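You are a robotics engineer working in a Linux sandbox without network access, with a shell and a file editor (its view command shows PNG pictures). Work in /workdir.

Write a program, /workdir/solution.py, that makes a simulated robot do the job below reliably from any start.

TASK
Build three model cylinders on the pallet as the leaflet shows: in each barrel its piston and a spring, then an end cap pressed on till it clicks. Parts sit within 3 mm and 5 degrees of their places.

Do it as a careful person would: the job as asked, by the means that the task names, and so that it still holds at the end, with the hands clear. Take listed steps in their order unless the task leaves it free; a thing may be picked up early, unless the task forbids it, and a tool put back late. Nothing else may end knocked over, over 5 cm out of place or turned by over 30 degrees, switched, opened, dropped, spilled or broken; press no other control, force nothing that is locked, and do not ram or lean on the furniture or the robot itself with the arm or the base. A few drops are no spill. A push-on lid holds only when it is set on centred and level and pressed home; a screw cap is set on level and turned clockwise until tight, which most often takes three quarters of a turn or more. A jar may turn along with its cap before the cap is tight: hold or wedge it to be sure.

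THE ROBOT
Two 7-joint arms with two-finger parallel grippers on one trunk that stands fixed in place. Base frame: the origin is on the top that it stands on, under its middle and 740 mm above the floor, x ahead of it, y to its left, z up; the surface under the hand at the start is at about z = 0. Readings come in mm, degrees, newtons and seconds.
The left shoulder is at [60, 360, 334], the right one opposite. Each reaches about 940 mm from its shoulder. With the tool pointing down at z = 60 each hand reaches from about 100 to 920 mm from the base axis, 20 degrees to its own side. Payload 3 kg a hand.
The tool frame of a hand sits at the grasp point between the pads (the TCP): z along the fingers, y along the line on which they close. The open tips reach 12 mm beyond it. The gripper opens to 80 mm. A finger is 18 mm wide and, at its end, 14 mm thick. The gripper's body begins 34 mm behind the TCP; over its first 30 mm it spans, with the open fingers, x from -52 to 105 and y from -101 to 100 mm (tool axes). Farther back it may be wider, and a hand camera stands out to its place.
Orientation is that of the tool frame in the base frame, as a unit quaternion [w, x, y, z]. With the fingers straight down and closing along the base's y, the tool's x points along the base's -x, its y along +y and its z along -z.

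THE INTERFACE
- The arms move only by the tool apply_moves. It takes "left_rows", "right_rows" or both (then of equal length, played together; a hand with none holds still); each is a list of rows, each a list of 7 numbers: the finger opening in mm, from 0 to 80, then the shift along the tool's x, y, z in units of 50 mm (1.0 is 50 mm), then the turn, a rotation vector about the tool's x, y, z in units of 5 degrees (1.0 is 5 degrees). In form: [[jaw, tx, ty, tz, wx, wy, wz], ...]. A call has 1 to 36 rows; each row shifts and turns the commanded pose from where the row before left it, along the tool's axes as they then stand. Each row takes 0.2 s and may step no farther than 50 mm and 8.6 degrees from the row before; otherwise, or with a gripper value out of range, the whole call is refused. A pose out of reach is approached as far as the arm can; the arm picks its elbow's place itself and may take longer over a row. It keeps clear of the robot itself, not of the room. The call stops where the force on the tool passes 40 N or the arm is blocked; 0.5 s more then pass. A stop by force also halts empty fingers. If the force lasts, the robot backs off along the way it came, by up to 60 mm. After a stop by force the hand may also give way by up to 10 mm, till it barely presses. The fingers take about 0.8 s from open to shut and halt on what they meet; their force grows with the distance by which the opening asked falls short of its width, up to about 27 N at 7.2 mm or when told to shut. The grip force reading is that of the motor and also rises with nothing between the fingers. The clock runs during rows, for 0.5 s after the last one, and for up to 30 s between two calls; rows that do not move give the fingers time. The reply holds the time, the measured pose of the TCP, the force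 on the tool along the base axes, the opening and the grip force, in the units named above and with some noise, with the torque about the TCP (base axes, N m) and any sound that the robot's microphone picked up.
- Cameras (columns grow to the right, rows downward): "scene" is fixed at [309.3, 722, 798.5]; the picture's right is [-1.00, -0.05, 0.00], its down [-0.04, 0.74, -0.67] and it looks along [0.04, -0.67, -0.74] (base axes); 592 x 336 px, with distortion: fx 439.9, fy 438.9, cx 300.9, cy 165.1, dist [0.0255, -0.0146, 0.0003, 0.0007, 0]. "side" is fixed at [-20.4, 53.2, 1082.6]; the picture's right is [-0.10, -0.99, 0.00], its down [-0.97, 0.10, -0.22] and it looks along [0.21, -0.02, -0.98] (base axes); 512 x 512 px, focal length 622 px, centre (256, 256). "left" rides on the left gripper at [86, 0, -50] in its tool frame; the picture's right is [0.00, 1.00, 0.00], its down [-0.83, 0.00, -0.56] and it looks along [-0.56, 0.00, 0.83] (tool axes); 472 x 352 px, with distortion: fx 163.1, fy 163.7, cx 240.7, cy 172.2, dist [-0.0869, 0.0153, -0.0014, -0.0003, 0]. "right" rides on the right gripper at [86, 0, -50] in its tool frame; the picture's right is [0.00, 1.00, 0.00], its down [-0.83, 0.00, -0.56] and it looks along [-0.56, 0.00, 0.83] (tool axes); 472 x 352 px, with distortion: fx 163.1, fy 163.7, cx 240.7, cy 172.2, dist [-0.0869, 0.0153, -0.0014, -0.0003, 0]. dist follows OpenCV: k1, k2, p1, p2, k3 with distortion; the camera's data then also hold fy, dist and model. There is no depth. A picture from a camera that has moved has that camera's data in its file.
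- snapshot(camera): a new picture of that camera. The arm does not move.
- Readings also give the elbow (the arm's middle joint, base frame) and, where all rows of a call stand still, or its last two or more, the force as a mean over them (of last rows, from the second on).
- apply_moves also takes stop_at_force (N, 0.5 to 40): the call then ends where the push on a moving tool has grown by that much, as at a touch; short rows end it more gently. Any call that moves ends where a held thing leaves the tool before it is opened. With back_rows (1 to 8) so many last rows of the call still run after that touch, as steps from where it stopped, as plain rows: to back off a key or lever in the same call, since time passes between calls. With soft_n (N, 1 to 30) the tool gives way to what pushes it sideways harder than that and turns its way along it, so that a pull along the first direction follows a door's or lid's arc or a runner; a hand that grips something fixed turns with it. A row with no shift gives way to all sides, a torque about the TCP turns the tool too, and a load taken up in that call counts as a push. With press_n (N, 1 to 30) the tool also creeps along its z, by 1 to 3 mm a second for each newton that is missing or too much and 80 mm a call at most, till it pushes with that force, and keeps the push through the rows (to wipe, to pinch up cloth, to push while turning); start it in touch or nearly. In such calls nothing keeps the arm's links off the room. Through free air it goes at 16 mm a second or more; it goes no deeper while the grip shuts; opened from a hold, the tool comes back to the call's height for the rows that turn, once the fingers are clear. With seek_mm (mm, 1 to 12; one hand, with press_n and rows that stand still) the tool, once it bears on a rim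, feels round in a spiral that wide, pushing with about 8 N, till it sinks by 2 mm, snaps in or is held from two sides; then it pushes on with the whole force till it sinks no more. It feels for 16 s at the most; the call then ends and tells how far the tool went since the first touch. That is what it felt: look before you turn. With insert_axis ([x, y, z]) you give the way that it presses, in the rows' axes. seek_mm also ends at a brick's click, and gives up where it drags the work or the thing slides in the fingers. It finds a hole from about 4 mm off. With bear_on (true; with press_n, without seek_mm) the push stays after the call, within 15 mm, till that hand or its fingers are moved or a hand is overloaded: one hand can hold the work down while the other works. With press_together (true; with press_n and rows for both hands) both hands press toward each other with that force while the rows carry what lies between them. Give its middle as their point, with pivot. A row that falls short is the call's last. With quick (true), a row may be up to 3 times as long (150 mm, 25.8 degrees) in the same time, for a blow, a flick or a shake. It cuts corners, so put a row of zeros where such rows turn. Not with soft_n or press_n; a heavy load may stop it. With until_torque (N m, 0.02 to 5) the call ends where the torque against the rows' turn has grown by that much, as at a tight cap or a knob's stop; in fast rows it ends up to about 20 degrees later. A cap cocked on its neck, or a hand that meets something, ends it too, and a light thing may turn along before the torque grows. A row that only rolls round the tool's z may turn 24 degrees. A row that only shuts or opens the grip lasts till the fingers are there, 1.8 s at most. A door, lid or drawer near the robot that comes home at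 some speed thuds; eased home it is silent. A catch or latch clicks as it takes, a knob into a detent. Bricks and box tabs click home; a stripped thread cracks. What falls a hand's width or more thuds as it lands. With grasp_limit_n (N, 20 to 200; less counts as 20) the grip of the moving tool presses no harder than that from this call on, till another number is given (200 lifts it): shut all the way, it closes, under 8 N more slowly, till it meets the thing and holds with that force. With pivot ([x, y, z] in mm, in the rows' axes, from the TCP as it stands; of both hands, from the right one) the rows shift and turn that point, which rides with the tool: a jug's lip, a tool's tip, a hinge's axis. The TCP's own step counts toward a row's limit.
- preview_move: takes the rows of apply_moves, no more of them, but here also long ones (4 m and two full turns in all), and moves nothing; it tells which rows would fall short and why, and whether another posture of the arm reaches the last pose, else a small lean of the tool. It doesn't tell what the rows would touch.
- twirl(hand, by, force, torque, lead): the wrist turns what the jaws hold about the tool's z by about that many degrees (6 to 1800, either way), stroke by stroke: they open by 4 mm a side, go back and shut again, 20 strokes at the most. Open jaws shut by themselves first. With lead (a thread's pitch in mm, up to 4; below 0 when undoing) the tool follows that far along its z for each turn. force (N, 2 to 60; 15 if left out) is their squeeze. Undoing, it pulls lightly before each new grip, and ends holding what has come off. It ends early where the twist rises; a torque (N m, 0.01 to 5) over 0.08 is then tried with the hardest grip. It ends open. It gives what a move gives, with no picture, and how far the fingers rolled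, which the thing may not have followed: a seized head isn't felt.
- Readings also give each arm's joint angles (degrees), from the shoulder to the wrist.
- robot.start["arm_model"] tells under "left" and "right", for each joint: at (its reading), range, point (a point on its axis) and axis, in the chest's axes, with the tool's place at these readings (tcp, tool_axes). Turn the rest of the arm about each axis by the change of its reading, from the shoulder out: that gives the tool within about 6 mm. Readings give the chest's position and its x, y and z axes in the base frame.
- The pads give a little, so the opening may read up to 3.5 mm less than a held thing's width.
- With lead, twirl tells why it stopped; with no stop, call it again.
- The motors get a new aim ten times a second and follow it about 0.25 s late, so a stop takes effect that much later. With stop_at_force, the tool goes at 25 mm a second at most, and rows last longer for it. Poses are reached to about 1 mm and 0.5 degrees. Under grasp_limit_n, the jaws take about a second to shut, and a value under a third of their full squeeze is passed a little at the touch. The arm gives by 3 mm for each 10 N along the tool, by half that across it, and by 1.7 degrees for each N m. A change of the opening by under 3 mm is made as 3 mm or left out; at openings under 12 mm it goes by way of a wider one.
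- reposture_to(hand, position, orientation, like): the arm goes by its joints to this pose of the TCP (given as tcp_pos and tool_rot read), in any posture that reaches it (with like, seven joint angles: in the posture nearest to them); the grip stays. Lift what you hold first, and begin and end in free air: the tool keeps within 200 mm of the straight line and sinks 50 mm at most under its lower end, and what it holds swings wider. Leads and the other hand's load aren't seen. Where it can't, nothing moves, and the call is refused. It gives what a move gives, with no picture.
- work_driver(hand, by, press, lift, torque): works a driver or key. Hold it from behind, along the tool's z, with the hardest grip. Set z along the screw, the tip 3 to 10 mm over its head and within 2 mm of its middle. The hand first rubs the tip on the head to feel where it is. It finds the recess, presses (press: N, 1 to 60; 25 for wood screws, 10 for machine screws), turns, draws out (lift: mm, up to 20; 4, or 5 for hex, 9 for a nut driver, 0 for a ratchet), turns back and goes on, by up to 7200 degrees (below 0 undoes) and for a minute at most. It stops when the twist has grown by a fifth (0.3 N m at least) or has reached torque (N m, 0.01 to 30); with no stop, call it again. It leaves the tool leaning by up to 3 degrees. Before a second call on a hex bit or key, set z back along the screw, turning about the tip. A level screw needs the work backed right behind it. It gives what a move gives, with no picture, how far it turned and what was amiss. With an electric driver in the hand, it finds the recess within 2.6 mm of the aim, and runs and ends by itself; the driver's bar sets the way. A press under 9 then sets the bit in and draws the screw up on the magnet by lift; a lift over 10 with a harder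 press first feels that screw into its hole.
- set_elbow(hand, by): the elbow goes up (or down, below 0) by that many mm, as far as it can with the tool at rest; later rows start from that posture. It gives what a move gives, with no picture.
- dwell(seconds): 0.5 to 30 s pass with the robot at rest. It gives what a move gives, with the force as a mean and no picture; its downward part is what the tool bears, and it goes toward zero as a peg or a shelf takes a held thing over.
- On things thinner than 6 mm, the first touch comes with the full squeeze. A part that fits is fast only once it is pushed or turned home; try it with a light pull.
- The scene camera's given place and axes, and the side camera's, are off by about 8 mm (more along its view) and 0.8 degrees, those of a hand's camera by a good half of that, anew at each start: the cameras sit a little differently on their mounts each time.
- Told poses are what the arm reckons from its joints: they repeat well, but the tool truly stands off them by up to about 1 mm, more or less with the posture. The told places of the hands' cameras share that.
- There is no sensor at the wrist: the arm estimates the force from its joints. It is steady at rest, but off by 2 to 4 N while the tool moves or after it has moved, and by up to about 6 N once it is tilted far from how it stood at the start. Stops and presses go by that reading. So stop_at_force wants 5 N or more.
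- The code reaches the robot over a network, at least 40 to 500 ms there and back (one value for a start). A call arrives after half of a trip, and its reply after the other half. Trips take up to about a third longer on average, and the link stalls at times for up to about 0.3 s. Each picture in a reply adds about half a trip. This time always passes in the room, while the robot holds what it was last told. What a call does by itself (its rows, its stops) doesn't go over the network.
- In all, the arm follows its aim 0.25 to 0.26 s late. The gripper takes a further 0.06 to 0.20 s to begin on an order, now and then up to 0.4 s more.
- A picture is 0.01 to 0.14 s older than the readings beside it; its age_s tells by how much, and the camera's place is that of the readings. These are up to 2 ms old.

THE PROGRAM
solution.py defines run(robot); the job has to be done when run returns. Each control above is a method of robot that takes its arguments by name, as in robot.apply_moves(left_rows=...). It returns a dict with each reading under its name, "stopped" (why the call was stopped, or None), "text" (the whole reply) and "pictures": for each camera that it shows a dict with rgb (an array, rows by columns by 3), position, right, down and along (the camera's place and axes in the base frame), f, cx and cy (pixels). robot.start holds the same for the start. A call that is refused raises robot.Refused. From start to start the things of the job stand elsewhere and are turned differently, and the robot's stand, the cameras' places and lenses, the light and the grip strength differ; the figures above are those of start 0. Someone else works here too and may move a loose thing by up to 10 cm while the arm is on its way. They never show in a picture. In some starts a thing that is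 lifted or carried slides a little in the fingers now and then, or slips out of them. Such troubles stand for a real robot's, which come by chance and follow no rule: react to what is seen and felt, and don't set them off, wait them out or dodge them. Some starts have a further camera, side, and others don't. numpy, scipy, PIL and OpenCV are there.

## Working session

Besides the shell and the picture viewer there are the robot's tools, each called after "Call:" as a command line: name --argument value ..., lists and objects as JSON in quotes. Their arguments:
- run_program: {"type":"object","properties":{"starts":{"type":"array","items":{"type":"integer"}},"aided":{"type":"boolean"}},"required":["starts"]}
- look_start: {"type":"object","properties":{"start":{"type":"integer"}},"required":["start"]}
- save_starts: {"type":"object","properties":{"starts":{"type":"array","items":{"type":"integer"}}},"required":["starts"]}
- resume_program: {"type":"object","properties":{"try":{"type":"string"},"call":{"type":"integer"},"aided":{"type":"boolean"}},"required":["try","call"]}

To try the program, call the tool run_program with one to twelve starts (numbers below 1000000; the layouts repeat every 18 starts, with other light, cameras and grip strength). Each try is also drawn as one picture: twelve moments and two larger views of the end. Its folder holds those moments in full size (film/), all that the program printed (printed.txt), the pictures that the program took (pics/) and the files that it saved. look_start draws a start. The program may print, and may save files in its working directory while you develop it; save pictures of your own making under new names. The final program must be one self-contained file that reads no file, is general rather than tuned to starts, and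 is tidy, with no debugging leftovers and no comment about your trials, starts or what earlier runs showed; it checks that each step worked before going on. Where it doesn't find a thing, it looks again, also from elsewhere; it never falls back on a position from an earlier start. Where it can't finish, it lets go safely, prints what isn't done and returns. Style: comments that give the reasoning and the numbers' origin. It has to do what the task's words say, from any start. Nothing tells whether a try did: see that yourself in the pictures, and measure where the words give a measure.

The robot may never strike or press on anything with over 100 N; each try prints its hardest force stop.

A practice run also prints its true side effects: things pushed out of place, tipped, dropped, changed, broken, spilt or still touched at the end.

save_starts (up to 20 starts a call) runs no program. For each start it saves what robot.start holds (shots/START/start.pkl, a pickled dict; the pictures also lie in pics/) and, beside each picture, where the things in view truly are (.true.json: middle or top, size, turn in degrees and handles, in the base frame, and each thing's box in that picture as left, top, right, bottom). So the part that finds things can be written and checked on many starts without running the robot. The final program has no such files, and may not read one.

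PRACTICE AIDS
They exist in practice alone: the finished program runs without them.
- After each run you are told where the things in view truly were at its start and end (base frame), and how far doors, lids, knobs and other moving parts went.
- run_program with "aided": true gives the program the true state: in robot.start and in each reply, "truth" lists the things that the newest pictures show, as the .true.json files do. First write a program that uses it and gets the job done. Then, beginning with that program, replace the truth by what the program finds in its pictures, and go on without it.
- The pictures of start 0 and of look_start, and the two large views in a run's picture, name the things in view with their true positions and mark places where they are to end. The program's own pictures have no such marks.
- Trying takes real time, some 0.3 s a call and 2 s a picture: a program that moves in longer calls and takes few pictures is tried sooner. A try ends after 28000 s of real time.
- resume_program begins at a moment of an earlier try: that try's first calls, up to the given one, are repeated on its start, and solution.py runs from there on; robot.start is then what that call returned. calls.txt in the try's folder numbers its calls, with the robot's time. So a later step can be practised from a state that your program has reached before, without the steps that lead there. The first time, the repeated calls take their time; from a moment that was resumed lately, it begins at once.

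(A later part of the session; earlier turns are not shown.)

```bash
cd /workdir && ls -la src dev && wc -l src/* && cat src/00_head.py
```

```text
dev:
total 24212
drwxr-xr-x  2 agent agent     4096 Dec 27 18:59 .
drwxr-xr-x 10 agent agent     4096 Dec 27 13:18 ..
-rwxr-xr-x  1 agent agent      251 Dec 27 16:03 E
-rwxr-xr-x  1 agent agent      335 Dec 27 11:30 L
-rw-r--r--  1 agent agent      369 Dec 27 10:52 build.py
-rw-r--r--  1 agent agent      661 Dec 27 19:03 c1.txt
-rw-r--r--  1 agent agent      641 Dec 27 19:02 c2.txt
-rw-r--r--  1 agent agent     1034 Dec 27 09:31 common.py
-rw-r--r--  1 agent agent 24310796 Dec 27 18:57 dir.pkl
-rw-r--r--  1 agent agent     2695 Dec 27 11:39 ds.py
-rw-r--r--  1 agent agent      163 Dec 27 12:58 ed.py
-rw-r--r--  1 agent agent     4119 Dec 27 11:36 fix.pkl
-rw-r--r--  1 agent agent    11159 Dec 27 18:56 hard.pkl
-rw-r--r--  1 agent agent      750 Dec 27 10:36 mont.py
-rw-r--r--  1 agent agent     1557 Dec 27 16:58 plan_test.py
-rw-r--r--  1 agent agent      935 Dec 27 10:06 post.py
-rw-r--r--  1 agent agent     1134 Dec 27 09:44 prof.py
-rw-r--r--  1 agent agent      417 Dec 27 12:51 q.py
-rw-r--r--  1 agent agent      472 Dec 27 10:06 reach.py
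-rw-r--r--  1 agent agent      585 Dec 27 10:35 reach2.py
-rw-r--r--  1 agent agent   100021 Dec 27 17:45 slide.pkl
-rw-r--r--  1 agent agent    96261 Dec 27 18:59 sol.py
-rw-r--r--  1 agent agent      803 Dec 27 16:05 t36.py
-rw-r--r--  1 agent agent      872 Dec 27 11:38 t_busy.py
-rw-r--r--  1 agent agent      661 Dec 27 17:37 t_cal.py
-rw-r--r--  1 agent agent      460 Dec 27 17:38 t_cal2.py
-rw-r--r--  1 agent agent      666 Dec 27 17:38 t_cal3.py
-rw-r--r--  1 agent agent     1185 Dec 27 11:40 t_close.py
-rw-r--r--  1 agent agent     2551 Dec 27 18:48 t_cover.py
-rw-r--r--  1 agent agent      513 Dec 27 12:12 t_crop.py
-rw-r--r--  1 agent agent     1554 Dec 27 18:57 t_dir.py
-rw-r--r--  1 agent agent     1510 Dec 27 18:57 t_dir2.py
-rw-r--r--  1 agent agent     1140 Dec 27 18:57 t_dir3.py
-rw-r--r--  1 agent agent      245 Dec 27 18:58 t_dir4.py
-rw-r--r--  1 agent agent     1542 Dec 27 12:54 t_fall.py
-rw-r--r--  1 agent agent     1977 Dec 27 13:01 t_fall2.py
-rw-r--r--  1 agent agent     2273 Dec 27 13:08 t_false.py
-rw-r--r--  1 agent agent      873 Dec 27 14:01 t_far.py
-rw-r--r--  1 agent agent      866 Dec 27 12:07 t_find.py
-rw-r--r--  1 agent agent     1946 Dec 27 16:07 t_fresh.py
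-rw-r--r--  1 agent agent      738 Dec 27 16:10 t_fresh2.py
-rw-r--r--  1 agent agent      688 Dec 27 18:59 t_hard.py
-rw-r--r--  1 agent agent     1199 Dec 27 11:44 t_held.py
-rw-r--r--  1 agent agent      184 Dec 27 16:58 t_hem.py
-rw-r--r--  1 agent agent     1111 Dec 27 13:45 t_inv.py
-rw-r--r--  1 agent agent     1337 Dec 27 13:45 t_inv2.py
-rw-r--r--  1 agent agent     1959 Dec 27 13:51 t_inv3.py
-rw-r--r--  1 agent agent     1388 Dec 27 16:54 t_lay.py
-rw-r--r--  1 agent agent      595 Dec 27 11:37 t_leaf.py
-rw-r--r--  1 agent agent      798 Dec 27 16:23 t_map.py
-rw-r--r--  1 agent agent     1112 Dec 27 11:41 t_over.py
-rw-r--r--  1 agent agent      705 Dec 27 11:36 t_pal.py
-rw-r--r--  1 agent agent      603 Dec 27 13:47 t_rec.py
-rw-r--r--  1 agent agent     1296 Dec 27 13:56 t_rec2.py
-rw-r--r--  1 agent agent     1617 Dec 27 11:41 t_rims.py
-rw-r--r--  1 agent agent      908 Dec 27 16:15 t_scan.py
-rw-r--r--  1 agent agent      922 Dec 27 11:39 t_score.py
-rw-r--r--  1 agent agent     1249 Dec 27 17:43 t_slide.py
-rw-r--r--  1 agent agent     1239 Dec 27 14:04 t_smoke.py
-rw-r--r--  1 agent agent      712 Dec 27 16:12 t_sp.py
-rw-r--r--  1 agent agent     2121 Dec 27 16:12 t_sp2.py
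-rw-r--r--  1 agent agent      770 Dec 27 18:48 t_spots.py
-rw-r--r--  1 agent agent      912 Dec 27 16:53 t_tight.py
-rw-r--r--  1 agent agent     1242 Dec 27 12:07 t_top.py
-rw-r--r--  1 agent agent     2017 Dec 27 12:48 t_top2.py
-rw-r--r--  1 agent agent     1990 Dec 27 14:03 t_top3.py
-rw-r--r--  1 agent agent     3942 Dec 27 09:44 v0.py
-rw-r--r--  1 agent agent     3700 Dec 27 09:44 xlib.py

src:
total 136
drwxr-xr-x  2 agent agent  4096 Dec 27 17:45 .
drwxr-xr-x 10 agent agent  4096 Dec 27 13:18 ..
-rw-r--r--  1 agent agent  8799 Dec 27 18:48 00_head.py
-rw-r--r--  1 agent agent 34579 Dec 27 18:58 20_vision.py
-rw-r--r--  1 agent agent  9958 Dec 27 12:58 30_arm.py
-rw-r--r--  1 agent agent  9364 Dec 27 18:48 40_room.py
-rw-r--r--  1 agent agent 14817 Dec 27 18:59 45_pilot.py
-rw-r--r--  1 agent agent 18744 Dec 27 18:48 50_job.py
-rw-r--r--  1 agent agent  6469 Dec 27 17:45 90_log.py
-rw-r--r--  1 agent agent  1170 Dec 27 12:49 93_exp.py
-rw-r--r--  1 agent agent  2748 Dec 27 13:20 94_drop.py
-rw-r--r--  1 agent agent   790 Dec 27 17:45 95_slip.py
   254 src/00_head.py
   725 src/20_vision.py
   237 src/30_arm.py
   211 src/40_room.py
   305 src/45_pilot.py
   429 src/50_job.py
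    88 src/90_log.py
    20 src/93_exp.py
    38 src/94_drop.py
    16 src/95_slip.py
  2323 total
"""Build three model cylinders on the pallet, as the leaflet shows.

Units are mm, degrees and newtons. Places are in the robot's base frame,
whose z = 0 is the table top, unless they are said to be in the tool frame.
"""
from collections import Counter, namedtuple
from contextlib import suppress
from copy import copy
from dataclasses import dataclass, field
from functools import cached_property
from itertools import islice, product

import cv2
import numpy as np
from scipy import ndimage
from scipy.optimize import least_squares
from scipy.spatial.distance import cdist
from scipy.spatial.transform import Rotation

UP = np.array([0.0, 0.0, 1.0])
COMPASS = np.array([(np.cos(turn), np.sin(turn), 0) for turn in np.arange(32) * np.pi / 16])

# --------------------------------------------------------------------------
# The kit
# --------------------------------------------------------------------------

# Every part is a stack of cylinders (radius, bottom, top), counted from its
# foot. `rims` are the circles (radius, height) that show as edges, which
# chamfers and the piston's seal move a little. `bore` is the radius of the
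# opening in its top. `grip` is the height of the TCP over the foot with the
# fingers straight down: as deep as it can be while the tips, 12 mm lower,
# still clear what the part is put into. `width` is the diameter there.
Shape = namedtuple("Shape", "name stack rims bore grip width")
BARREL = Shape("barrel", ((18.0, 0.0, 32.0),),
               ((17.7, 0.4), (17.9, 31.8), (13.5, 32.2)), 13.0, 27.0, 36.0)
PISTON = Shape("piston", ((12.3, 0.0, 8.0), (5.0, 8.0, 44.0)),
               ((12.4, 3.0), (12.2, 7.7), (4.9, 8.1), (5.0, 42.8)), 0.0, 42.5, 10.0)
SPRING = Shape("spring", ((8.4, 0.0, 17.0),),
               ((8.3, 1.2), (8.3, 16.4), (6.9, 16.9)), 6.8, 17.0, 16.8)
CAP = Shape("cap", ((12.0, 0.0, 2.5), (18.0, 2.5, 12.0)),
            ((12.0, 0.0), (17.9, 3.0), (18.1, 10.9), (5.4, 12.6)), 5.7, 15.0, 36.0)
# The rim of a piston's foot is lost in shadow unless the piston lies.
PISTON_FOOT = (12.2, 0.2)

SHAPE_OF = {
    "red barrel": BARREL, "black barrel": BARREL, "silver barrel": BARREL,
    "brass piston": PISTON, "nylon piston": PISTON,
    "spring": SPRING, "cap": CAP,
}

# The leaflet's plan. The pallet's own x points away from its orange strip,
# its y to the left of that; the fourth pocket, (29, 53), stays empty. The
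# leaflet's steps go layer by layer: all barrels, all pistons, and so on.
PLAN = (
    ((-29.0, 53.0), ("red barrel", "brass piston", "spring", "cap")),
    ((-29.0, -53.0), ("black barrel", "nylon piston", "spring", "cap")),
    ((29.0, -53.0), ("silver barrel", "brass piston", "spring", "cap")),
)
KIT = Counter(kind for _, kinds in PLAN for kind in kinds)

# The pallet is a block of 110 x 160 mm with pockets 6 mm deep, raised over a
# plate of 100 x 200 mm. SEAT is the height of each part's foot in a finished
# cylinder: on the pocket's floor, on the barrel's 4 mm floor, on the piston's
# disc, and with the cap's shoulder on the barrel's rim.
PALLET_TOP = 53.3
PLATE_TOP = 14.0
PALLET_CORNERS = np.array([*product((-55, 55), (-80, 80), [PALLET_TOP]),
                           *product((-50, 50), (-100, 100), (0, PLATE_TOP))])
PALLET_HALF = np.array([55.0, 80.0])
POCKETS = tuple(product((-29, 29), (-53, 53)))
POCKET_RADIUS = 19.3
STRIP_X = (-53.0, -45.0)
SEAT = {BARREL: 47.0, PISTON: 51.0, SPRING: 59.0, CAP: 76.5}
RIM = SEAT[BARREL] + 32

# The leaflet stands like a tent: 420 mm wide, 265 mm high, its ridge 134 mm
# and its rear foot 193 mm behind its front edge.
LEAFLET_HALF = 210.0
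LEAFLET_RIDGE = np.array([134.0, 0.0, 265.0])
LEAFLET_REAR = np.array([193.0, 0.0, 0.0])
LEAFLET_CORNERS = np.array([corner + np.array([0, side * LEAFLET_HALF, 0])
                            for corner in (0, LEAFLET_RIDGE, LEAFLET_REAR) for side in (-1, 1)])


@dataclass(eq=False)
class Part:
    """A part, with the middle of its foot and the way from there to its top."""
    kind: str
    foot: np.ndarray
    axis: np.ndarray = field(default_factory=UP.copy)

    @property
    def shape(self):
        return SHAPE_OF[self.kind]

    @property
    def height(self):
        return self.shape.stack[-1][2]

    @property
    def middle(self):
        return self.foot + self.axis * self.height / 2

    @property
    def lowest(self):
        return self.hull()[:, 2].min()

    @property
    def highest(self):
        return self.hull()[:, 2].max()

    @property
    def standing(self):
        return self.axis[2] > 0.95

    @property
    def lying(self):
        return bool(abs(self.axis[2]) <= 0.95)

    def resting_at(self, spot):
        """The part, shifted so that it rests with its middle over the spot."""
        return self.moved(np.eye(3), spot - flat(self.middle) - UP * self.lowest)

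    def moved(self, rot, shift):
        return Part(self.kind, rot @ self.foot + shift, rot @ self.axis)

    def ring(self, radius, height, count):
        """Points on a circle round the axis, and their outward directions."""
        across = np.cross(self.axis, np.eye(3)[np.abs(self.axis).argmin()])
        across = unit(across)
        turn = np.linspace(0, 2 * np.pi, count, endpoint=False)[:, None]
        out = np.cos(turn) * across + np.sin(turn) * np.cross(self.axis, across)
        return self.foot + height * self.axis + radius * out, out

    def hull(self):
        """Points on the outside, at most 10 mm apart."""
        return np.vstack([
            self.ring(radius, height, 16)[0]
            for radius, bottom, top in self.shape.stack
            for height in np.linspace(bottom, top, int((top - bottom) / 10) + 2)])


@dataclass(eq=False)
class Site:
    """One pocket of the pallet, what belongs in it and what is in it."""
    offset: tuple
    kinds: tuple
    parts: list = field(default_factory=list)
    clicked: bool = False

    @property
    def layer(self):
        """The index of the part at hand. A cap stays at hand till it has clicked."""
        return min(len(self.parts), len(self.kinds) - 1)

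    @property
    def wanted(self):
        return self.kinds[self.layer]

    def seated(self, pallet, kind=None):
        """A part, by default the wanted one, where it belongs."""
        kind = kind or self.wanted
        return Part(kind, pallet.place([*self.offset, SEAT[SHAPE_OF[kind]]]))


class Lost(Exception):
    """The held part has slipped out of the fingers."""


class Hindered(Exception):
    """A move found no way, or didn't get to its end."""


class Trouble(Exception):
    """Something that trying again won't mend."""


# --------------------------------------------------------------------------
# Geometry
# --------------------------------------------------------------------------

def first(entry):
    return entry[0]


def unit(vector):
    return vector / np.linalg.norm(vector, axis=-1, keepdims=True)


def turn_by(degrees):
    """The rotation matrix of a rotation vector."""
    return cv2.Rodrigues(np.radians(np.asarray(degrees, float)))[0]


def turn_of(rot):
    """The rotation vector of a rotation matrix."""
    return np.degrees(Rotation.from_matrix(rot).as_rotvec())


def bearing(vector):
    return np.degrees(np.arctan2(vector[1], vector[0]))


def wrapped(angle):
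    return (angle + 180) % 360 - 180


def flat(point):
    return np.array([point[0], point[1], 0.0])


class Frame(namedtuple("Frame", "origin yaw")):
    """Where a thing that stands level is, and how it is turned."""

    def place(self, points):
        return np.asarray(points) @ turn_by(UP * self.yaw).T + self.origin


class Pose(namedtuple("Pose", "pos yaw pitch")):
    """A tool pose whose closing line is level.

    At yaw 0 and pitch 0 the fingers point down and the camera is on the
    robot's side. A positive pitch raises the camera and swings the
    fingertips under it. Yaw isn't wrapped, so that it tells how the last
    joint is wound.
    """

    @property
    def rot(self):
        return turn_by(UP * self.yaw) @ turn_by([0, 180 + self.pitch, 0])

    def shifted(self, by):
        return self._replace(pos=self.pos + by)

    def backed(self, by):
        return self.shifted(-by * self.rot[:, 2])

    def at_height(self, z):
        return self.shifted((z - self.pos[2]) * UP)

    def toward(self, other, share):
        return Pose(*(a + (b - a) * share for a, b in zip(self, other)))


def subdivided(path, step, turn):
    """The poses after path[0], at most `step` mm and `turn` degrees apart."""
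    poses = []
    for a, b in zip(path, path[1:]):
        count = max(np.linalg.norm(b.pos - a.pos) / step,
                    np.hypot(b.yaw - a.yaw, b.pitch - a.pitch) / turn)
        count = max(1, int(np.ceil(count)))
        poses += [a.toward(b, (i + 1) / count) for i in range(count)]
    return poses
```

```bash
cd /workdir && cat src/50_job.py
```

```text
# --------------------------------------------------------------------------
# The job
# --------------------------------------------------------------------------

# Places of the camera for a look over one arm's half of the table: x, y to
# the arm's side, and yaw to that side. The overview is taken from 360 mm,
# which keeps the fingers above the leaflet while its place is unknown.
OVERVIEW = ((385, 380, 0), (330, 190, -15), (330, 10, -20))
SWEEP = ((385, 420, 0), (290, 440, 15), (260, 520, 65), (260, 230, -30), (385, 220, 0),
         (385, 20, -10), (220, 50, -25), (230, 60, -80))
SECOND_SWEEP = ((430, 560, 20), (200, 560, 50), (330, 330, 0), (440, 290, -20),
                (300, 130, -10), (230, 200, -90), (170, 0, -45))
# Views round a point: yaw, pitch, and the camera's way back from it and over it.
ROUND_VIEWS = ((0, 0, 60, 150), (-60, 0, 50, 130), (-35, 28, 15, 160), (0, 30, 10, 170),
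               (60, 0, 50, 130), (35, -10, 60, 130), (0, 0, 40, 110))

# Parts go in if they are within 1.5 mm. After a miss, the places round about
# are tried, first toward and away from the camera, where sight is least sure.
PECKS = ((0, 0), (1.5, 0), (-1.5, 0), (0, 1.5), (0, -1.5), (3, 0), (-3, 0))

# A part takes 2 steps, or 4 if it has to be set down between, and 4 more for
# each fall.
STEPS_PER_PART = 24


def sweep_poses(arm, places, height):
    return [aimed((x, y * arm.side, height), yaw * arm.side, 15) for x, y, yaw in places]


def poses_round(arm, point):
    poses = []
    for yaw, pitch, back, height in ROUND_VIEWS:
        yaw = yaw * arm.side + arm.azimuth(point) * 0.7
        poses.append(aimed(point + turn_by(UP * yaw) @ [-back, 0, height], yaw, pitch))
    return poses


class Job:

    def __init__(self, robot):
        self.robot = robot
        self.arms = [Arm(robot, "left"), Arm(robot, "right")]
        self.room = Room(self.arms)
        self.pilot = Pilot(self.arms, self.room)
        self.planner = Planner(self.arms, self.room)
        self.aim = None             # (arm, pose) of the step under way
        self.unfound = Counter()    # what the last search didn't find
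        self.begun = False          # whether any part has been reached for
        self.fruitless = 0          # times in a row that there was nothing to take

    # ---- looking

    def survey(self):
        """Find the pallet and the leaflet, learn how the cameras sit, find the parts."""
        for arm in self.arms:
            arm.follow([self.room.risen(arm.pose, 370)])
        views = []
        for places in (OVERVIEW, SWEEP, SECOND_SWEEP):
            for arm in self.pilot.in_turn():
                views += self.pilot.pictures(arm, sweep_poses(arm, places, 360))
            pallet, leaflet = find_pallet(views), find_leaflet(views)
            if pallet and leaflet:
                break
        else:
            raise Trouble("the pallet or the leaflet is not to be found")
        self.room.furnish(pallet, leaflet)
        for arm in self.pilot.in_turn():
            self.calibrate(arm, pallet)
        middle = np.mean([arm.pallet.origin for arm in self.arms], axis=0)
        self.room.furnish(Frame(middle, self.arms[0].pallet.yaw), find_leaflet(views) or leaflet)
        self.search()

    def calibrate(self, arm, pallet):
        """Picture the pallet from several sides, till the pictures agree."""
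        for higher in (0, 20, 40):
            top = pallet.origin + (PALLET_TOP + higher) * UP
            views = self.pilot.pictures(arm, poses_round(arm, top))
            if len(views) >= 4:
                lens_fix, seen, share = fit_camera(views, pallet)
                # A good fit puts over nine tenths of the edges in place.
                if share > 0.75:
                    arm.lens_fix, arm.pallet = lens_fix, seen
                    return
        raise Trouble(f"the {arm.name} hand's camera doesn't make out the pallet")

    def search(self):
        """Find the loose parts anew; from more places if some aren't found at first."""
        room, views, known = self.room, [], self.room.loose
        for places, height in ((SWEEP, 290), (SECOND_SWEEP, 290 - 20 * self.fruitless)):
            for arm in self.pilot.in_turn():
                views += self.pilot.pictures(arm, sweep_poses(arm, places, height))
            room.first_views = room.first_views or list(views)
            room.loose, scan, doubts = [], Scan(views, room), 0
            for part in scan.candidates():
                if self.is_as_expected(part, known):
                    room.loose.append(part)
                elif doubts < 4:
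                    doubts += not self.examine(part, scan)
            known, self.unfound = known + room.loose, room.missing()
            if not self.unfound:
                return

    def is_as_expected(self, part, known):
        """Whether the part stands where it stood, or the work hasn't begun."""
        return part.standing and part.lowest < 5 and (not self.begun or any(
            other.kind == part.kind and other.standing
            and np.linalg.norm(other.foot - part.foot) < 6 for other in known))

    def examine(self, guess, scan=None):
        """Look at a place from close by and all round; note the part if it is there.

        Where the hand has no room for that, the scan's pictures have to do.
        """
        self.room.loose.append(guess)
        views = []
        for arm in self.pilot.in_turn():
            for higher in (10, 60):
                if len(views) < 4:
                    views += self.pilot.pictures(arm, poses_round(arm, guess.middle + higher * UP))
            if len(views) >= 3:
                break
        else:
            views += scan.nearest_views(guess.middle) if scan else []
        part = views and recognise(views, guess, self.room, scan.bears_out if scan else bool)
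        self.room.loose[-1:] = [part] if part else []
        return bool(part)

    # ---- taking

    def fetch(self, site):
        """Take a part of the kind that the site wants."""
        if self.fruitless or self.room.missing() - self.unfound:
            self.search()
        self.fruitless += 1
        for grasps in self.planner.grasp_groups(site):
            for arm in dict.fromkeys(grasp.arm for grasp in grasps):
                self.fruitless = 0
                self.pilot.use(arm)
                for _, part, pose in [grasp for grasp in grasps if grasp.arm is arm][:6]:
                    arm.jaw = opening(part, pose)
                    if self.pilot.way(arm, pose.backed(70), pose, self.room.risen(pose, 150)):
                        self.aim = arm, pose
                        self.pick(arm, part, pose)
                        if not arm.held:
                            self.planner.failed.append(self.aim)
                        return
                    self.planner.failed.append((arm, pose))
        if self.fruitless > 2:
            self.fruitless = 0
            raise Trouble("it is not to be found, or lies where no hand fits")
        self.pilot.recover()

    def track(self, arm, part, views, within):
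        """Look at the part again; False if it has moved too far for the plan to hold."""
        view = arm.look()
        if self.room.hides(part, view.eye):
            return True
        views.append(view)
        seen = sight_part(views, part)
        if seen is None:
            self.room.loose.remove(part)
            return False
        steady = np.linalg.norm(seen.middle - part.middle) < within and seen.axis @ part.axis > 0.99
        part.foot, part.axis = seen.foot, seen.axis
        return steady

    def pick(self, arm, part, pose):
        """Take the part, looking at it from above, from close by and between the fingers."""
        def aim():
            return pose.shifted(part.middle - expected)

        self.begun = True
        views, expected = [], part.middle
        self.pilot.overhead(arm, part.middle, pose, (75, 110, 150, 190))
        if not self.track(arm, part, views, 4):
            return
        # The tips stop 8 mm over the part before they go round it.
        over = part.highest + 8 + tip_depth(pose.pitch) - pose.pos[2]
        over /= np.cos(np.radians(pose.pitch))
        self.pilot.reach(arm, aim().backed(70), aim().backed(over))
        if self.track(arm, part, views, 2.5):
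            free = arm.slide([aim().pos - arm.pos], 3, stop_at_force=TOUCH)
            # Beside the robot's body the arm may stop a little short, which still leaves a hold.
            if np.linalg.norm(aim().pos - arm.pos) > (6 if free else 3):
                raise Hindered
            # Tilted back, the camera is now too near the table to tell distances.
            if pose.pitch < -10 or self.track(arm, part, views, 2.5):
                self.room.loose.remove(part)
                arm.open_to(0)
                if arm.grips(part.shape) or part.lying and not arm.is_empty:
                    arm.take(part)
                else:
                    arm.open_to(opening(part, pose) + 4)
        arm.follow([arm.pose.backed(70)], step=25)

    # ---- putting

    def release(self, arm, shape):
        arm.held = None
        arm.open_to(max(letting_go(shape), arm.read("grip_width") + 10))
        arm.follow([arm.pose.backed(60)], step=20)

    def put_down(self, arm, site):
        """Set the held part down where it can be taken in a better way."""
        for pose, resting in islice(self.planner.set_downs(arm, site), 16):
            above = pose.shifted(40 * UP)
            if self.pilot.way(arm, above, pose, pose.backed(60), self.room.risen(pose, 150)):
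                self.aim = arm, pose
                # The last 14 mm are felt, in case the part has slid down in the fingers.
                self.pilot.reach(arm, above, pose.shifted(14 * UP))
                arm.slide([(pose.pos[2] - 1 - arm.pos[2]) * UP], 2, stop_at_force=TOUCH)
                self.release(arm, resting.shape)
                return self.examine(resting)
            self.planner.failed.append((arm, pose))
        raise Hindered

    def stance(self, arm, site, pitch):
        """A pose at the site that the hand has a way to, or None."""
        for pose in self.planner.insertions(arm, site, pitch):
            if self.pilot.way(arm, pose.at_height(150), pose):
                self.aim = arm, pose
                return pose
            self.planner.failed.append((arm, pose))
        return None

    def any_stance(self, site):
        for arm in self.pilot.in_turn():
            pose = self.stance(arm, site, 0.0)
            if pose:
                return arm, pose
        raise Hindered

    def sight_seat(self, arm, site, pose):
        """The wanted part where it belongs, as seen from above; None if the barrel is gone."""
        part = site.seated(arm.pallet)
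        self.pilot.overhead(arm, part.foot, pose, (150, 190))
        view = arm.look()
        arm.held = sight_held(view, arm.held)
        if not site.parts:
            part.foot[:2] = sight_pocket(view, arm.pallet, site)[:2]
            return part
        barrel = sight_part([view], site.parts[0])
        # A barrel has 1.3 mm of play in its pocket.
        if barrel is None or np.linalg.norm(flat(barrel.foot - part.foot)) > 4.5:
            site.parts.clear()
            return None
        part.foot[:2] = barrel.foot[:2]
        return part

    def insert(self, arm, site):
        """Put the held part in at the site; False if it is still in the hand."""
        if arm.held.kind != site.wanted or arm.holds_askew or abs(arm.upright_pitch) > 16:
            return False
        pose = self.stance(arm, site, arm.upright_pitch)
        seated = pose and self.sight_seat(arm, site, pose)
        if not seated:
            return False
        entry = max([PALLET_TOP] + [part.highest for part in site.parts])

        def hovering(aside, gap):
            foot = flat(seated.foot) + turn_by(UP * pose.yaw) @ [*aside, entry + gap]
            return arm.placing(foot, pose.yaw, arm.upright_pitch)

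        self.pilot.reach(arm, hovering((0, 0), 25), hovering((0, 0), 10))
        arm.heard_snap = False
        for aside in PECKS:
            arm.held = sight_held(arm.look(), arm.held)
            if abs(arm.upright_pitch - pose.pitch) > 12:
                break
            if abs(arm.upright_pitch - arm.pose.pitch) > 2:
                arm.follow([hovering(aside, 10)], step=10)
            arm.line_up(hovering(aside, 6).pos)
            if self.lower(arm, seated, entry):
                site.parts.append(seated)
                self.release(arm, seated.shape)
                self.check(arm, site, pose)
                return True
            arm.slide([(hovering(aside, 10).pos[2] - arm.pos[2]) * UP], 8)
        self.planner.failed.append((arm, pose))
        return False

    @staticmethod
    def lower(arm, seated, entry):
        """Lower the held part toward its seat; False if it stops short."""
        goal = seated.foot[2] - 1
        if seated.shape is not BARREL:
            # The fingertips stay over the barrel's rim, and the part falls the rest.
            tips = arm.pos[2] - tip_depth(arm.pose.pitch)
            goal = max(goal, arm.carried().foot[2] - (tips - RIM - 1))
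        for force in (TOUCH, FIRM):
            arm.slide([(goal - arm.carried().foot[2]) * UP], 2, stop_at_force=force)
            foot = arm.carried().foot[2]
            # A miss stops 6 mm short or more; a cap's catch holds it 1.5 mm up.
            if foot - max(goal, seated.foot[2]) < (4.5 if seated.shape is CAP else 3):
                return True
            if foot > entry - 5:
                break
        return False

    def shows(self, arm, pose, part):
        """Whether the part is seen in its seat. Glare may hide it from one height."""
        for heights in ((115, 150), (145, 180)):
            self.pilot.overhead(arm, part.foot, pose, heights)
            if shows_seated(arm.look(), part):
                return True
        return False

    def check(self, arm, site, pose):
        """The part that was felt to go in must be seen there, or found nowhere else."""
        if not self.shows(arm, pose, site.parts[-1]):
            part = site.parts.pop()
            self.search()
            if part.kind in self.unfound:
                site.parts.append(part)

    def seek_dropped(self, site):
        """Search for a part that fell. If it's nowhere else, it may have fallen in."""
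        self.pilot.recover()
        self.search()
        if site.wanted in self.unfound:
            arm, pose = self.any_stance(site)
            part = site.seated(arm.pallet)
            if self.shows(arm, pose, part):
                site.parts.append(part)

    def press_cap(self, site):
        """Grip the cap by its upper half, and press it till it clicks.

        The fingertips then stand 5 mm over the barrel's rim, which leaves room
        for the cap's way home and for the pads' give.
        """
        arm, pose = self.any_stance(site)
        pose = Pose(flat(site.parts[-1].foot) + (RIM + 18) * UP, pose.yaw, 0.0)
        arm.jaw = letting_go(CAP)
        self.pilot.reach(arm, pose.shifted(30 * UP), pose)
        arm.line_up(pose.pos)
        arm.open_to(0)
        if not arm.grips(CAP):
            site.parts.pop()
            return self.release(arm, CAP)
        # Under load the arm also gives outward, by a quarter of its give along the tool.
        push = -UP - 0.25 * unit(flat(arm.pos - arm.shoulder))
        commanded = arm.pos
        # The catch takes about 15 N, which is 8 mm of command with the cap's own 2 mm.
        for depth in (10, 3, 3):
            pressed = arm.slide([push * depth], 2, stop_at_force=35)
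            commanded = commanded + push * depth if pressed else arm.pos
            if not pressed or arm.heard_snap or arm.read("force")[2] > 32:
                break
        arm.slide([arm.pos - commanded], 2)
        site.clicked = arm.heard_snap
        if not site.clicked:
            self.planner.failed.append(self.aim)
        return self.release(arm, CAP)

    # ---- one step, and all of them

    def advance(self, site):
        """Do the next thing that the site needs."""
        holder = next((arm for arm in self.arms if arm.held), None)
        try:
            if holder:
                if not self.insert(holder, site):
                    self.put_down(holder, site)
            elif len(site.parts) == len(site.kinds):
                self.press_cap(site)
            else:
                self.fetch(site)
        except Lost:
            self.seek_dropped(site)

    def attempt(self, step, *arguments):
        """Do a step. If a move fails, note the pose, get clear and return False."""
        self.aim = None
        try:
            step(*arguments)
            return True
        except (Hindered, self.robot.Refused):
            if self.aim:
                self.planner.failed.append(self.aim)
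            with suppress(Hindered, Lost, self.robot.Refused):
                self.pilot.recover()
            return False

    def build(self):
        """Work layer by layer, as the leaflet's steps do."""
        if not any(self.attempt(self.survey) for _ in range(3)):
            raise Trouble("the arms can't get round the table")
        waiting, steps = list(self.room.sites), Counter()
        while waiting:
            site = min(waiting, key=lambda site: site.layer)
            steps[site, site.layer] += 1
            try:
                if steps[site, site.layer] > STEPS_PER_PART:
                    raise Trouble("all tries failed")
                self.attempt(self.advance, site)
            except Trouble as trouble:
                print(f"Giving up on the {site.wanted} for the {site.kinds[0]}: {trouble}.")
                waiting.remove(site)
            if site.clicked:
                waiting.remove(site)

    def let_go(self, arm):
        """Set down what the hand still holds: on a free spot, else right below."""
        with suppress(Lost):
            if arm.held and not self.attempt(self.put_down, arm, self.room.sites[0]) and arm.held:
                arm.slide([-arm.carried().lowest * UP], 5, stop_at_force=TOUCH)
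                self.attempt(self.release, arm, arm.held.shape)

    def finish(self):
        for arm in self.arms:
            self.let_go(arm)
        for arm in self.arms:
            self.attempt(self.pilot.park, arm)
        for site in self.room.sites:
            if not site.clicked:
                print(f"Not done: the cylinder with the {site.kinds[0]},",
                      f"from its {site.wanted} on.")


def run(robot):
    job = Job(robot)
    try:
        job.build()
    except Trouble as trouble:
        print(f"Stopping: {trouble}.")
    job.finish()
```

```bash
cd /workdir && cat src/30_arm.py src/40_room.py
```

```text
# --------------------------------------------------------------------------
# One arm
# --------------------------------------------------------------------------

CAMERA_AT = np.array([86.0, 0.0, -50.0])    # tool frame, as documented
ROWS_PER_CALL = 36
ROW_TURN = 8.0                              # a row may turn 8.6 degrees
TOUCH = 7.0                                 # the force reading wanders by up to 4 N
FIRM = 12.0                                 # more than a part that merely rubs


def tip_depth(pitch):
    """How far the lowest corner of a finger (18 wide, 12 long) is under the TCP."""
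    angle = np.radians(pitch)
    return 12 * np.cos(angle) + 9 * abs(np.sin(angle))


def aimed(camera, yaw, pitch):
    """The tool pose that puts the hand's camera at the given point."""
    pose = Pose(np.asarray(camera, float), yaw, pitch)
    return pose.shifted(-pose.rot @ CAMERA_AT)


class Arm:
    """Moves one arm, and knows which poses it can take with ease."""

    def __init__(self, robot, name):
        self.robot, self.name = robot, name
        self.side = 1 if name == "left" else -1
        self.reply = robot.start
        self.jaw = float(np.clip(self.read("grip_width"), 0, 80))
        self.held = None                # a Part in the tool frame
        self.lens_fix = np.zeros(6)     # see View
        self.pallet = None              # the pallet's Frame as this arm reckons
        self.parked = False
        self.heard_snap = False
        model = robot.start["arm_model"][name]
        self.model = {key: np.array(value, float) for key, value in model.items()}
        self.chest = np.array(robot.start["chest position"], float)
        self.shoulder = self.chest + self.model["point"][1]

    def read(self, what):
        return self.reply[f"{self.name}_{what}"]

    @property
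    def pos(self):
        return np.array(self.read("tcp_pos"), float)

    @property
    def rot(self):
        return Rotation.from_quat(np.roll(self.read("tool_rot"), -1)).as_matrix()

    @property
    def pose(self):
        rot = self.rot
        # The last joint tells which turn of the yaw the hand is in.
        wound = self.azimuth(self.pos) + self.side * self.read("joint angles")[6]
        yaw = wound + wrapped(bearing(rot[:, 1]) - 90 - wound)
        return Pose(self.pos, yaw, np.degrees(np.arctan2(rot[2, 0], -rot[2, 2])))

    def azimuth(self, point):
        return bearing(point - self.shoulder)

    def radius(self, point):
        return np.linalg.norm(flat(point - self.shoulder))

    def windings(self, yaw, point):
        """The turns of this yaw that the last joint (-209 to 119) allows there."""
        return [turn for turn in wrapped(yaw) + np.array([-360, 0, 360])
                if -195 <= self.side * (turn - self.azimuth(point)) <= 105]

    # ---- kinematics

    def chain(self, angles):
        """The joints' points and axes, and the tool's place and axes."""
        rot, shift, points, axes = np.eye(3), self.chest, [], []
        for point, axis, by in zip(self.model["point"], self.model["axis"],
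                                   angles - self.model["at"]):
            points.append(rot @ point + shift)
            axes.append(rot @ unit(axis))
            turn = turn_by(axes[-1] * by)
            rot, shift = turn @ rot, turn @ (shift - points[-1]) + points[-1]
        return (np.array(points), np.array(axes), rot @ self.model["tcp"] + shift,
                rot @ self.model["tool_axes"].T)

    def posture(self, pose):
        """Joint angles and points for the pose with the elbow up, or None."""
        goal = pose.rot
        azimuth = self.azimuth(pose.backed(200).pos)
        angles = np.array([-self.side * azimuth, 20, 0, 130, 0, 40,
                           self.side * (pose.yaw - azimuth)])
        free = [0, 1, 3, 4, 5, 6]       # joint 3 at zero keeps the elbow up
        for _ in range(40):
            points, axes, pos, rot = self.chain(angles)
            # 300 mm weigh as much as a radian.
            miss = np.r_[(pose.pos - pos) / 300, np.radians(turn_of(goal @ rot.T))]
            if np.linalg.norm(miss) < 0.005:
                return angles, points
            rates = np.c_[np.cross(axes, pos - points) / 300, axes][free]
            step = rates @ np.linalg.solve(rates.T @ rates + 0.001 * np.eye(6), miss)
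            angles[free] += np.degrees(step) / max(1, np.abs(step).max() / 0.4)
        return None

    def strain(self, angles):
        """0 for an easy posture, 1 and more where a joint is nearly at its end.

        Near an end the arm swings its elbow out or flips its wrist, and then
        its links are no longer where they were planned to be. Joint 4 counts
        as straight at 30 degrees, and joint 5 as flipping at 110.
        """
        low, high = self.model["range"].T.copy()
        low[3], low[4], high[4] = 30, -110, 110
        room = np.minimum(angles - low, high - angles).min()
        return max(0.0, (14 - room) / 10)

    # ---- commands

    def rows(self, poses):
        pos, rot, rows = self.pos, self.rot, []
        for pose in poses:
            rows.append([self.jaw, *(rot.T @ (pose.pos - pos) / 50),
                         *(turn_of(rot.T @ pose.rot) / 5)])
            pos, rot = pose.pos, pose.rot
        return [[float(value) for value in row] for row in rows]

    def play(self, rows, **options):
        """Play rows; True unless something stopped them."""
        for start in range(0, len(rows), ROWS_PER_CALL):
            batch = {f"{self.name}_rows": rows[start:start + ROWS_PER_CALL]}
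            self.reply = self.robot.apply_moves(**batch, **options)
            self.heard_snap |= "snap" in self.reply["text"]
            stopped = self.reply["stopped"] or ""
            if self.held and ("left the tool" in stopped or self.is_empty):
                self.held = None
                raise Lost
            if stopped:
                return False
        return True

    def follow(self, path, step=40.0):
        """Go through the poses, which are taken to be in free air."""
        self.parked = False
        done = self.play(self.rows(subdivided([self.pose, *path], step, ROW_TURN)))
        if not done or np.linalg.norm(self.pos - path[-1].pos) > 6:
            raise Hindered

    @property
    def elbow_is_out(self):
        """Joint 3 stays within 40 degrees unless the arm had to swing its elbow."""
        return abs(self.read("joint angles")[2]) > 45

    def raise_elbow(self):
        """The arm keeps a swung elbow, and later winds its shoulder up with it."""
        if self.elbow_is_out:
            with suppress(self.robot.Refused):
                self.reply = self.robot.set_elbow(hand=self.name, by=300)

    def reposture(self, pose):
        """Go to the pose by the joints, into the posture with the elbow up."""
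        self.parked = False
        self.reply = self.robot.reposture_to(
            hand=self.name, position=pose.pos.tolist(), like=self.posture(pose)[0].tolist(),
            orientation=np.roll(Rotation.from_matrix(pose.rot).as_quat(), 1).tolist())

    def allows(self, path):
        """Whether the robot's own check passes the path."""
        poses = subdivided([self.pose, *path], 200, 45)[:ROWS_PER_CALL]
        reply = self.robot.preview_move(**{f"{self.name}_rows": self.rows(poses)})
        return "fall short" not in reply["text"]

    def slide(self, shifts, step, **options):
        """Shift the tool by each of `shifts` in turn, without turning it."""
        rows = []
        for shift in shifts:
            count = max(1, int(np.ceil(np.linalg.norm(shift) / step)))
            move = self.rot.T @ shift / count / 50
            rows += [[self.jaw, *map(float, move), 0.0, 0.0, 0.0]] * count
        return self.play(rows, **options)

    def open_to(self, width):
        self.jaw = float(width)
        self.slide([np.zeros(3)], 1)

    def line_up(self, goal):
        """Bring the TCP within 0.3 mm of the upright line through `goal`.

        Joint friction swallows small steps, and leaves an error that depends
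        on the way the arm last went. So each correction is made on a short
        way up, and ends going down, as the insertion will.
        """
        for _ in range(4):
            miss = goal - self.pos
            if np.linalg.norm(miss[:2]) < 0.3:
                return
            if not self.slide([miss + 6 * UP, -6 * UP, np.zeros(3)], 6, stop_at_force=FIRM):
                raise Hindered

    def grips(self, shape):
        """The pads give, so a held part reads up to 3.5 mm under its width."""
        return -4.5 < self.read("grip_width") - shape.width < 1.5

    @property
    def is_empty(self):
        """Whether the fingers have shut on nothing. The thinnest grip reads 6.5 mm."""
        return self.read("grip_width") < 4

    @property
    def holds_askew(self):
        """Whether the held part points along the closing line, more or less."""
        return abs(self.held.axis[1]) > 0.3

    @property
    def upright_pitch(self):
        """The pitch at which the held part stands upright."""
        return np.degrees(np.arctan2(self.held.axis[0], -self.held.axis[2]))

    def carried(self):
        """The held part in the base frame."""
        return self.held.moved(self.rot, self.pos)

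    def take(self, part):
        """Note the part, given in the base frame, as being in the hand."""
        self.held = part.moved(self.rot.T, -self.rot.T @ self.pos)
        if not self.holds_askew:
            # The pads turn it square to their closing line.
            self.held.axis = unit(self.held.axis * [1, 0, 1])

    def placing(self, foot, yaw, pitch):
        """The pose that puts the held part's foot at the given point."""
        pose = Pose(foot, yaw, pitch)
        return pose.shifted(-pose.rot @ self.held.foot)

    def look(self):
        picture = self.robot.snapshot(camera=self.name)["pictures"][self.name]
        return View(picture, self)


# --------------------------------------------------------------------------
# Keeping clear of things
# --------------------------------------------------------------------------

CLEAR = 4.0         # least room between the hand and anything else
TIGHT = 1.5         # or this, where nothing else will do: the balls have 1 mm to spare
ROOMY = 15.0        # more room than this is no better


def hand_boxes(jaw):
    """Boxes (low corner, high corner) in the tool frame that hold the hand.

    The documented span, x -52 to 105 and y +-101, is filled only by a narrow
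    plug and the camera; the body between them is 66 mm thick, and 50 mm at
    its ends. The fingers bend outward above their pads.
    """
    half = jaw / 2
    boxes = [((-33, -69, -130), (33, 69, -34)),         # body
             ((-25, -102, -130), (25, 102, -34)),
             ((-52, -18, -130), (0, 18, -45)),          # plug
             ((0, -22, -110), (88, 22, -40)),           # camera
             ((0, -22, -110), (106, 22, -56)),
             ((0, -22, -110), (118, 22, -68)),
             ((-50, -50, -260), (50, 50, -100))]        # wrist
    for inner, outer, width, back, front in ((half, half + 14, 9, -7, 12),
                                             (half, half + 27, 11, -34, -7)):
        boxes += [((-width, inner, back), (width, outer, front)),
                  ((-width, -outer, back), (width, -inner, front))]
    return np.array(boxes, float)


SEEN_BOXES = [0, 1, 7, 8, 9, 10]    # those that the hand's camera sees


def hand_depth(pitch):
    """How far the hand's lowest corner is under the TCP."""
    down = np.array([-np.sin(np.radians(pitch)), 0, np.cos(np.radians(pitch))])
    return (hand_boxes(0) * down).max(1).sum(1).max()


def balls(points, radius):
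    return np.c_[points, np.full(len(points), float(radius))]


def lattice(corner, *sides, spacing):
    """Points that fill the parallelogram or box spanned by `sides`."""
    shares = [np.linspace(0, 1, int(np.linalg.norm(side) / spacing) + 2)
              for side in sides]
    return np.array(corner) + np.array(list(product(*shares))) @ np.array(sides)


def pallet_balls(pallet):
    """The block's top, and the flat plate, 100 x 200 mm, that it is bolted to."""
    x, y = PALLET_HALF - 3
    top = lattice((-x, -y, PALLET_TOP - 3), (2 * x, 0, 0), (0, 2 * y, 0), spacing=7)
    plate = lattice((-48, -98, PLATE_TOP - 4), (96, 0, 0), (0, 196, 0), spacing=7)
    return balls(pallet.place(np.vstack([top, plate])), 4)


def leaflet_balls(leaflet):
    """Its two slopes, with 4 mm to spare for the doubt about where it stands."""
    width = np.array([0, 2 * LEAFLET_HALF, 0])
    inset = np.array([5, -LEAFLET_HALF, 0])
    front = lattice(inset, width, LEAFLET_RIDGE, spacing=12)
    rear = lattice(LEAFLET_REAR - width / 2, width, LEAFLET_RIDGE - LEAFLET_REAR,
                   spacing=12)
    return balls(leaflet.place(np.vstack([front, rear])), 9)


def partition_balls():
    """A partition stands behind the table, 750 mm ahead or a little more."""
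    return balls(lattice((765, -700, 0), (0, 1400, 0), (0, 0, 520), spacing=40), 30)


def robot_balls(arms):
    """The arms' feet and the post between them, grown by the berth that the
    robot keeps from itself, so that few plans fail its own check."""
    found = [(0, 0, 0, 62), (-70, 0, 0, 62), (30, 0, 98, 52), (55, 0, 98, 48), (0, 0, 60, 52)]
    found += [(0, 0, z, 60) for z in range(100, 400, 30)]
    for arm in arms:
        x, y, _ = arm.shoulder
        found += [(x - back, y, z, 96) for z in (0, 20) for back in (0, 45, 90)]
        found += [(x, y, z, 84) for z in range(50, 400, 25)]
    return np.array(found, float)


def clearance(pose, jaw, obstacles, held=None):
    """The room between the hand, with what it holds, and the obstacles (balls).

    The table is allowed as near as 2 mm, which grasps of low parts need.
    """
    if pose.pos[2] - hand_depth(pose.pitch) < 2:
        return 0.0
    boxes = hand_boxes(jaw)
    if held is not None:
        hull = held.hull()
        boxes = np.vstack([boxes, [[hull.min(0), hull.max(0)]]])
    middle, half = boxes.mean(1), (boxes[:, 1] - boxes[:, 0]) / 2
    local = (obstacles[:, :3] - pose.pos) @ pose.rot
    spare = obstacles[:, 3:] + ROOMY
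    near = ((local > boxes[:, 0].min(0) - spare)
            & (local < boxes[:, 1].max(0) + spare)).all(1)
    gaps = np.maximum(np.abs(local[near, None] - middle) - half, 0)
    gaps = np.linalg.norm(gaps, axis=2) - obstacles[near, 3:]
    return gaps.min(initial=ROOMY)


class Room:
    """What stands on the table, and how an arm gets past it."""

    def __init__(self, arms):
        self.robot = robot_balls(arms)
        self.pallet = self.leaflet = None
        self.fixtures = np.zeros((0, 4))
        self.first_views = []       # of the table before the work began
        self.loose = []
        self.sites = [Site(*entry) for entry in PLAN]

    def furnish(self, pallet, leaflet):
        self.pallet, self.leaflet = pallet, leaflet
        self.fixtures = np.vstack([pallet_balls(pallet), leaflet_balls(leaflet),
                                   partition_balls()])

    def built(self):
        return [part for site in self.sites for part in site.parts]

    def missing(self):
        """The kinds of the kit that are neither built in nor known to be loose."""
        return KIT - Counter(part.kind for part in self.loose + self.built())

    def is_table(self, point):
        """Whether the place under the point is free of fixtures and the robot's feet."""
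        taken = np.vstack([self.fixtures, self.robot])
        gaps = np.linalg.norm(taken[:, :3] - flat(point) - 8 * UP, axis=1) - taken[:, 3]
        return gaps.min() > 3

    def things(self, but=()):
        hulls = [balls(part.hull(), 1.5) for part in self.loose + self.built()
                 if part not in but]
        return np.vstack([self.fixtures, *hulls])

    def obstacles(self, but=()):
        return np.vstack([self.robot, self.things(but)])

    def hides(self, part, eye):
        """Whether something stands between the eye and the part's middle."""
        others = self.things(but=[part])
        ray = lattice(eye, part.middle - eye, spacing=3)
        return (cdist(others[:, :3], ray) - others[:, 3:]).min() < 2

    def strain(self, arm, pose):
        """The arm's strain at the pose; infinite if its wrist would hit something."""
        found = arm.posture(pose)
        if found is None:
            return np.inf
        angles, points = found
        elbow, wrist, flange = points[3], points[5], points[6]
        # The links near the wrist are up to 130 mm thick.
        for point in (wrist, (wrist + flange) / 2, wrist + (elbow - wrist) / 3):
            gaps = np.linalg.norm(self.fixtures[:, :3] - point, axis=1)
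            if min(point[2], gaps.min(initial=np.inf)) < 85:
                return np.inf
        return arm.strain(angles)

    def is_free(self, arm, path):
        """Whether the hand has room all along. It may start with less, if
        that doesn't shrink on the first leg."""
        obstacles = self.obstacles()
        at_start = clearance(path[0], arm.jaw, obstacles, arm.held)
        return all(clearance(pose, arm.jaw, obstacles, arm.held) >= least
                   for leg, least in ((path[:2], min(CLEAR, max(at_start - 1, 0.5))),
                                      (path[1:], CLEAR))
                   for pose in subdivided(leg, 15, 8))

    def routes(self, arm, goal):
        """Free paths to the goal: straight, or up, round the shoulder and down.

        Going round the shoulder keeps the joints between their values at the
        two ends. The lowest height carries a piston 10 mm over the cylinders,
        the highest over the leaflet. An end that lies between the robot's
        feet is left or entered from the front.
        """
        if np.isinf(self.strain(arm, goal)):
            return
        start = arm.pose
        near = np.linalg.norm(start.pos - goal.pos) < 130 and abs(start.yaw - goal.yaw) < 30
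        if near and min(start.pos[2], goal.pos[2]) > 55 and self.is_free(arm, [start, goal]):
            yield [goal]
        for height, fronts in product((150, 200, 260, 330), ((0, 0), (110, 0), (0, 110))):
            up, down = (self.risen(pose, height) for pose in (start, goal))
            out, back = (pose.shifted([front, 0, 0]) for pose, front in zip((up, down), fronts))
            arc = []
            for share in np.linspace(0, 1, 5):
                pose = out.toward(back, share)
                radius, azimuth = (
                    measure(out.pos) * (1 - share) + measure(back.pos) * share
                    for measure in (arm.radius, arm.azimuth))
                pos = flat(arm.shoulder) + turn_by(UP * azimuth) @ [radius, 0, pose.pos[2]]
                arc.append(pose._replace(pos=pos))
            path = [up, *arc, down, goal]
            if (self.is_free(arm, [start, *path])
                    and max(self.strain(arm, pose) for pose in arc[1:]) < 1.2):
                yield path

    @staticmethod
    def risen(pose, height):
        """The pose, drawn back along the fingers to at least that height."""
        rise = max(0.0, height - pose.pos[2])
        back = min(rise / np.cos(np.radians(pose.pitch)), 80)
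        return pose.backed(back).at_height(pose.pos[2] + rise)
```

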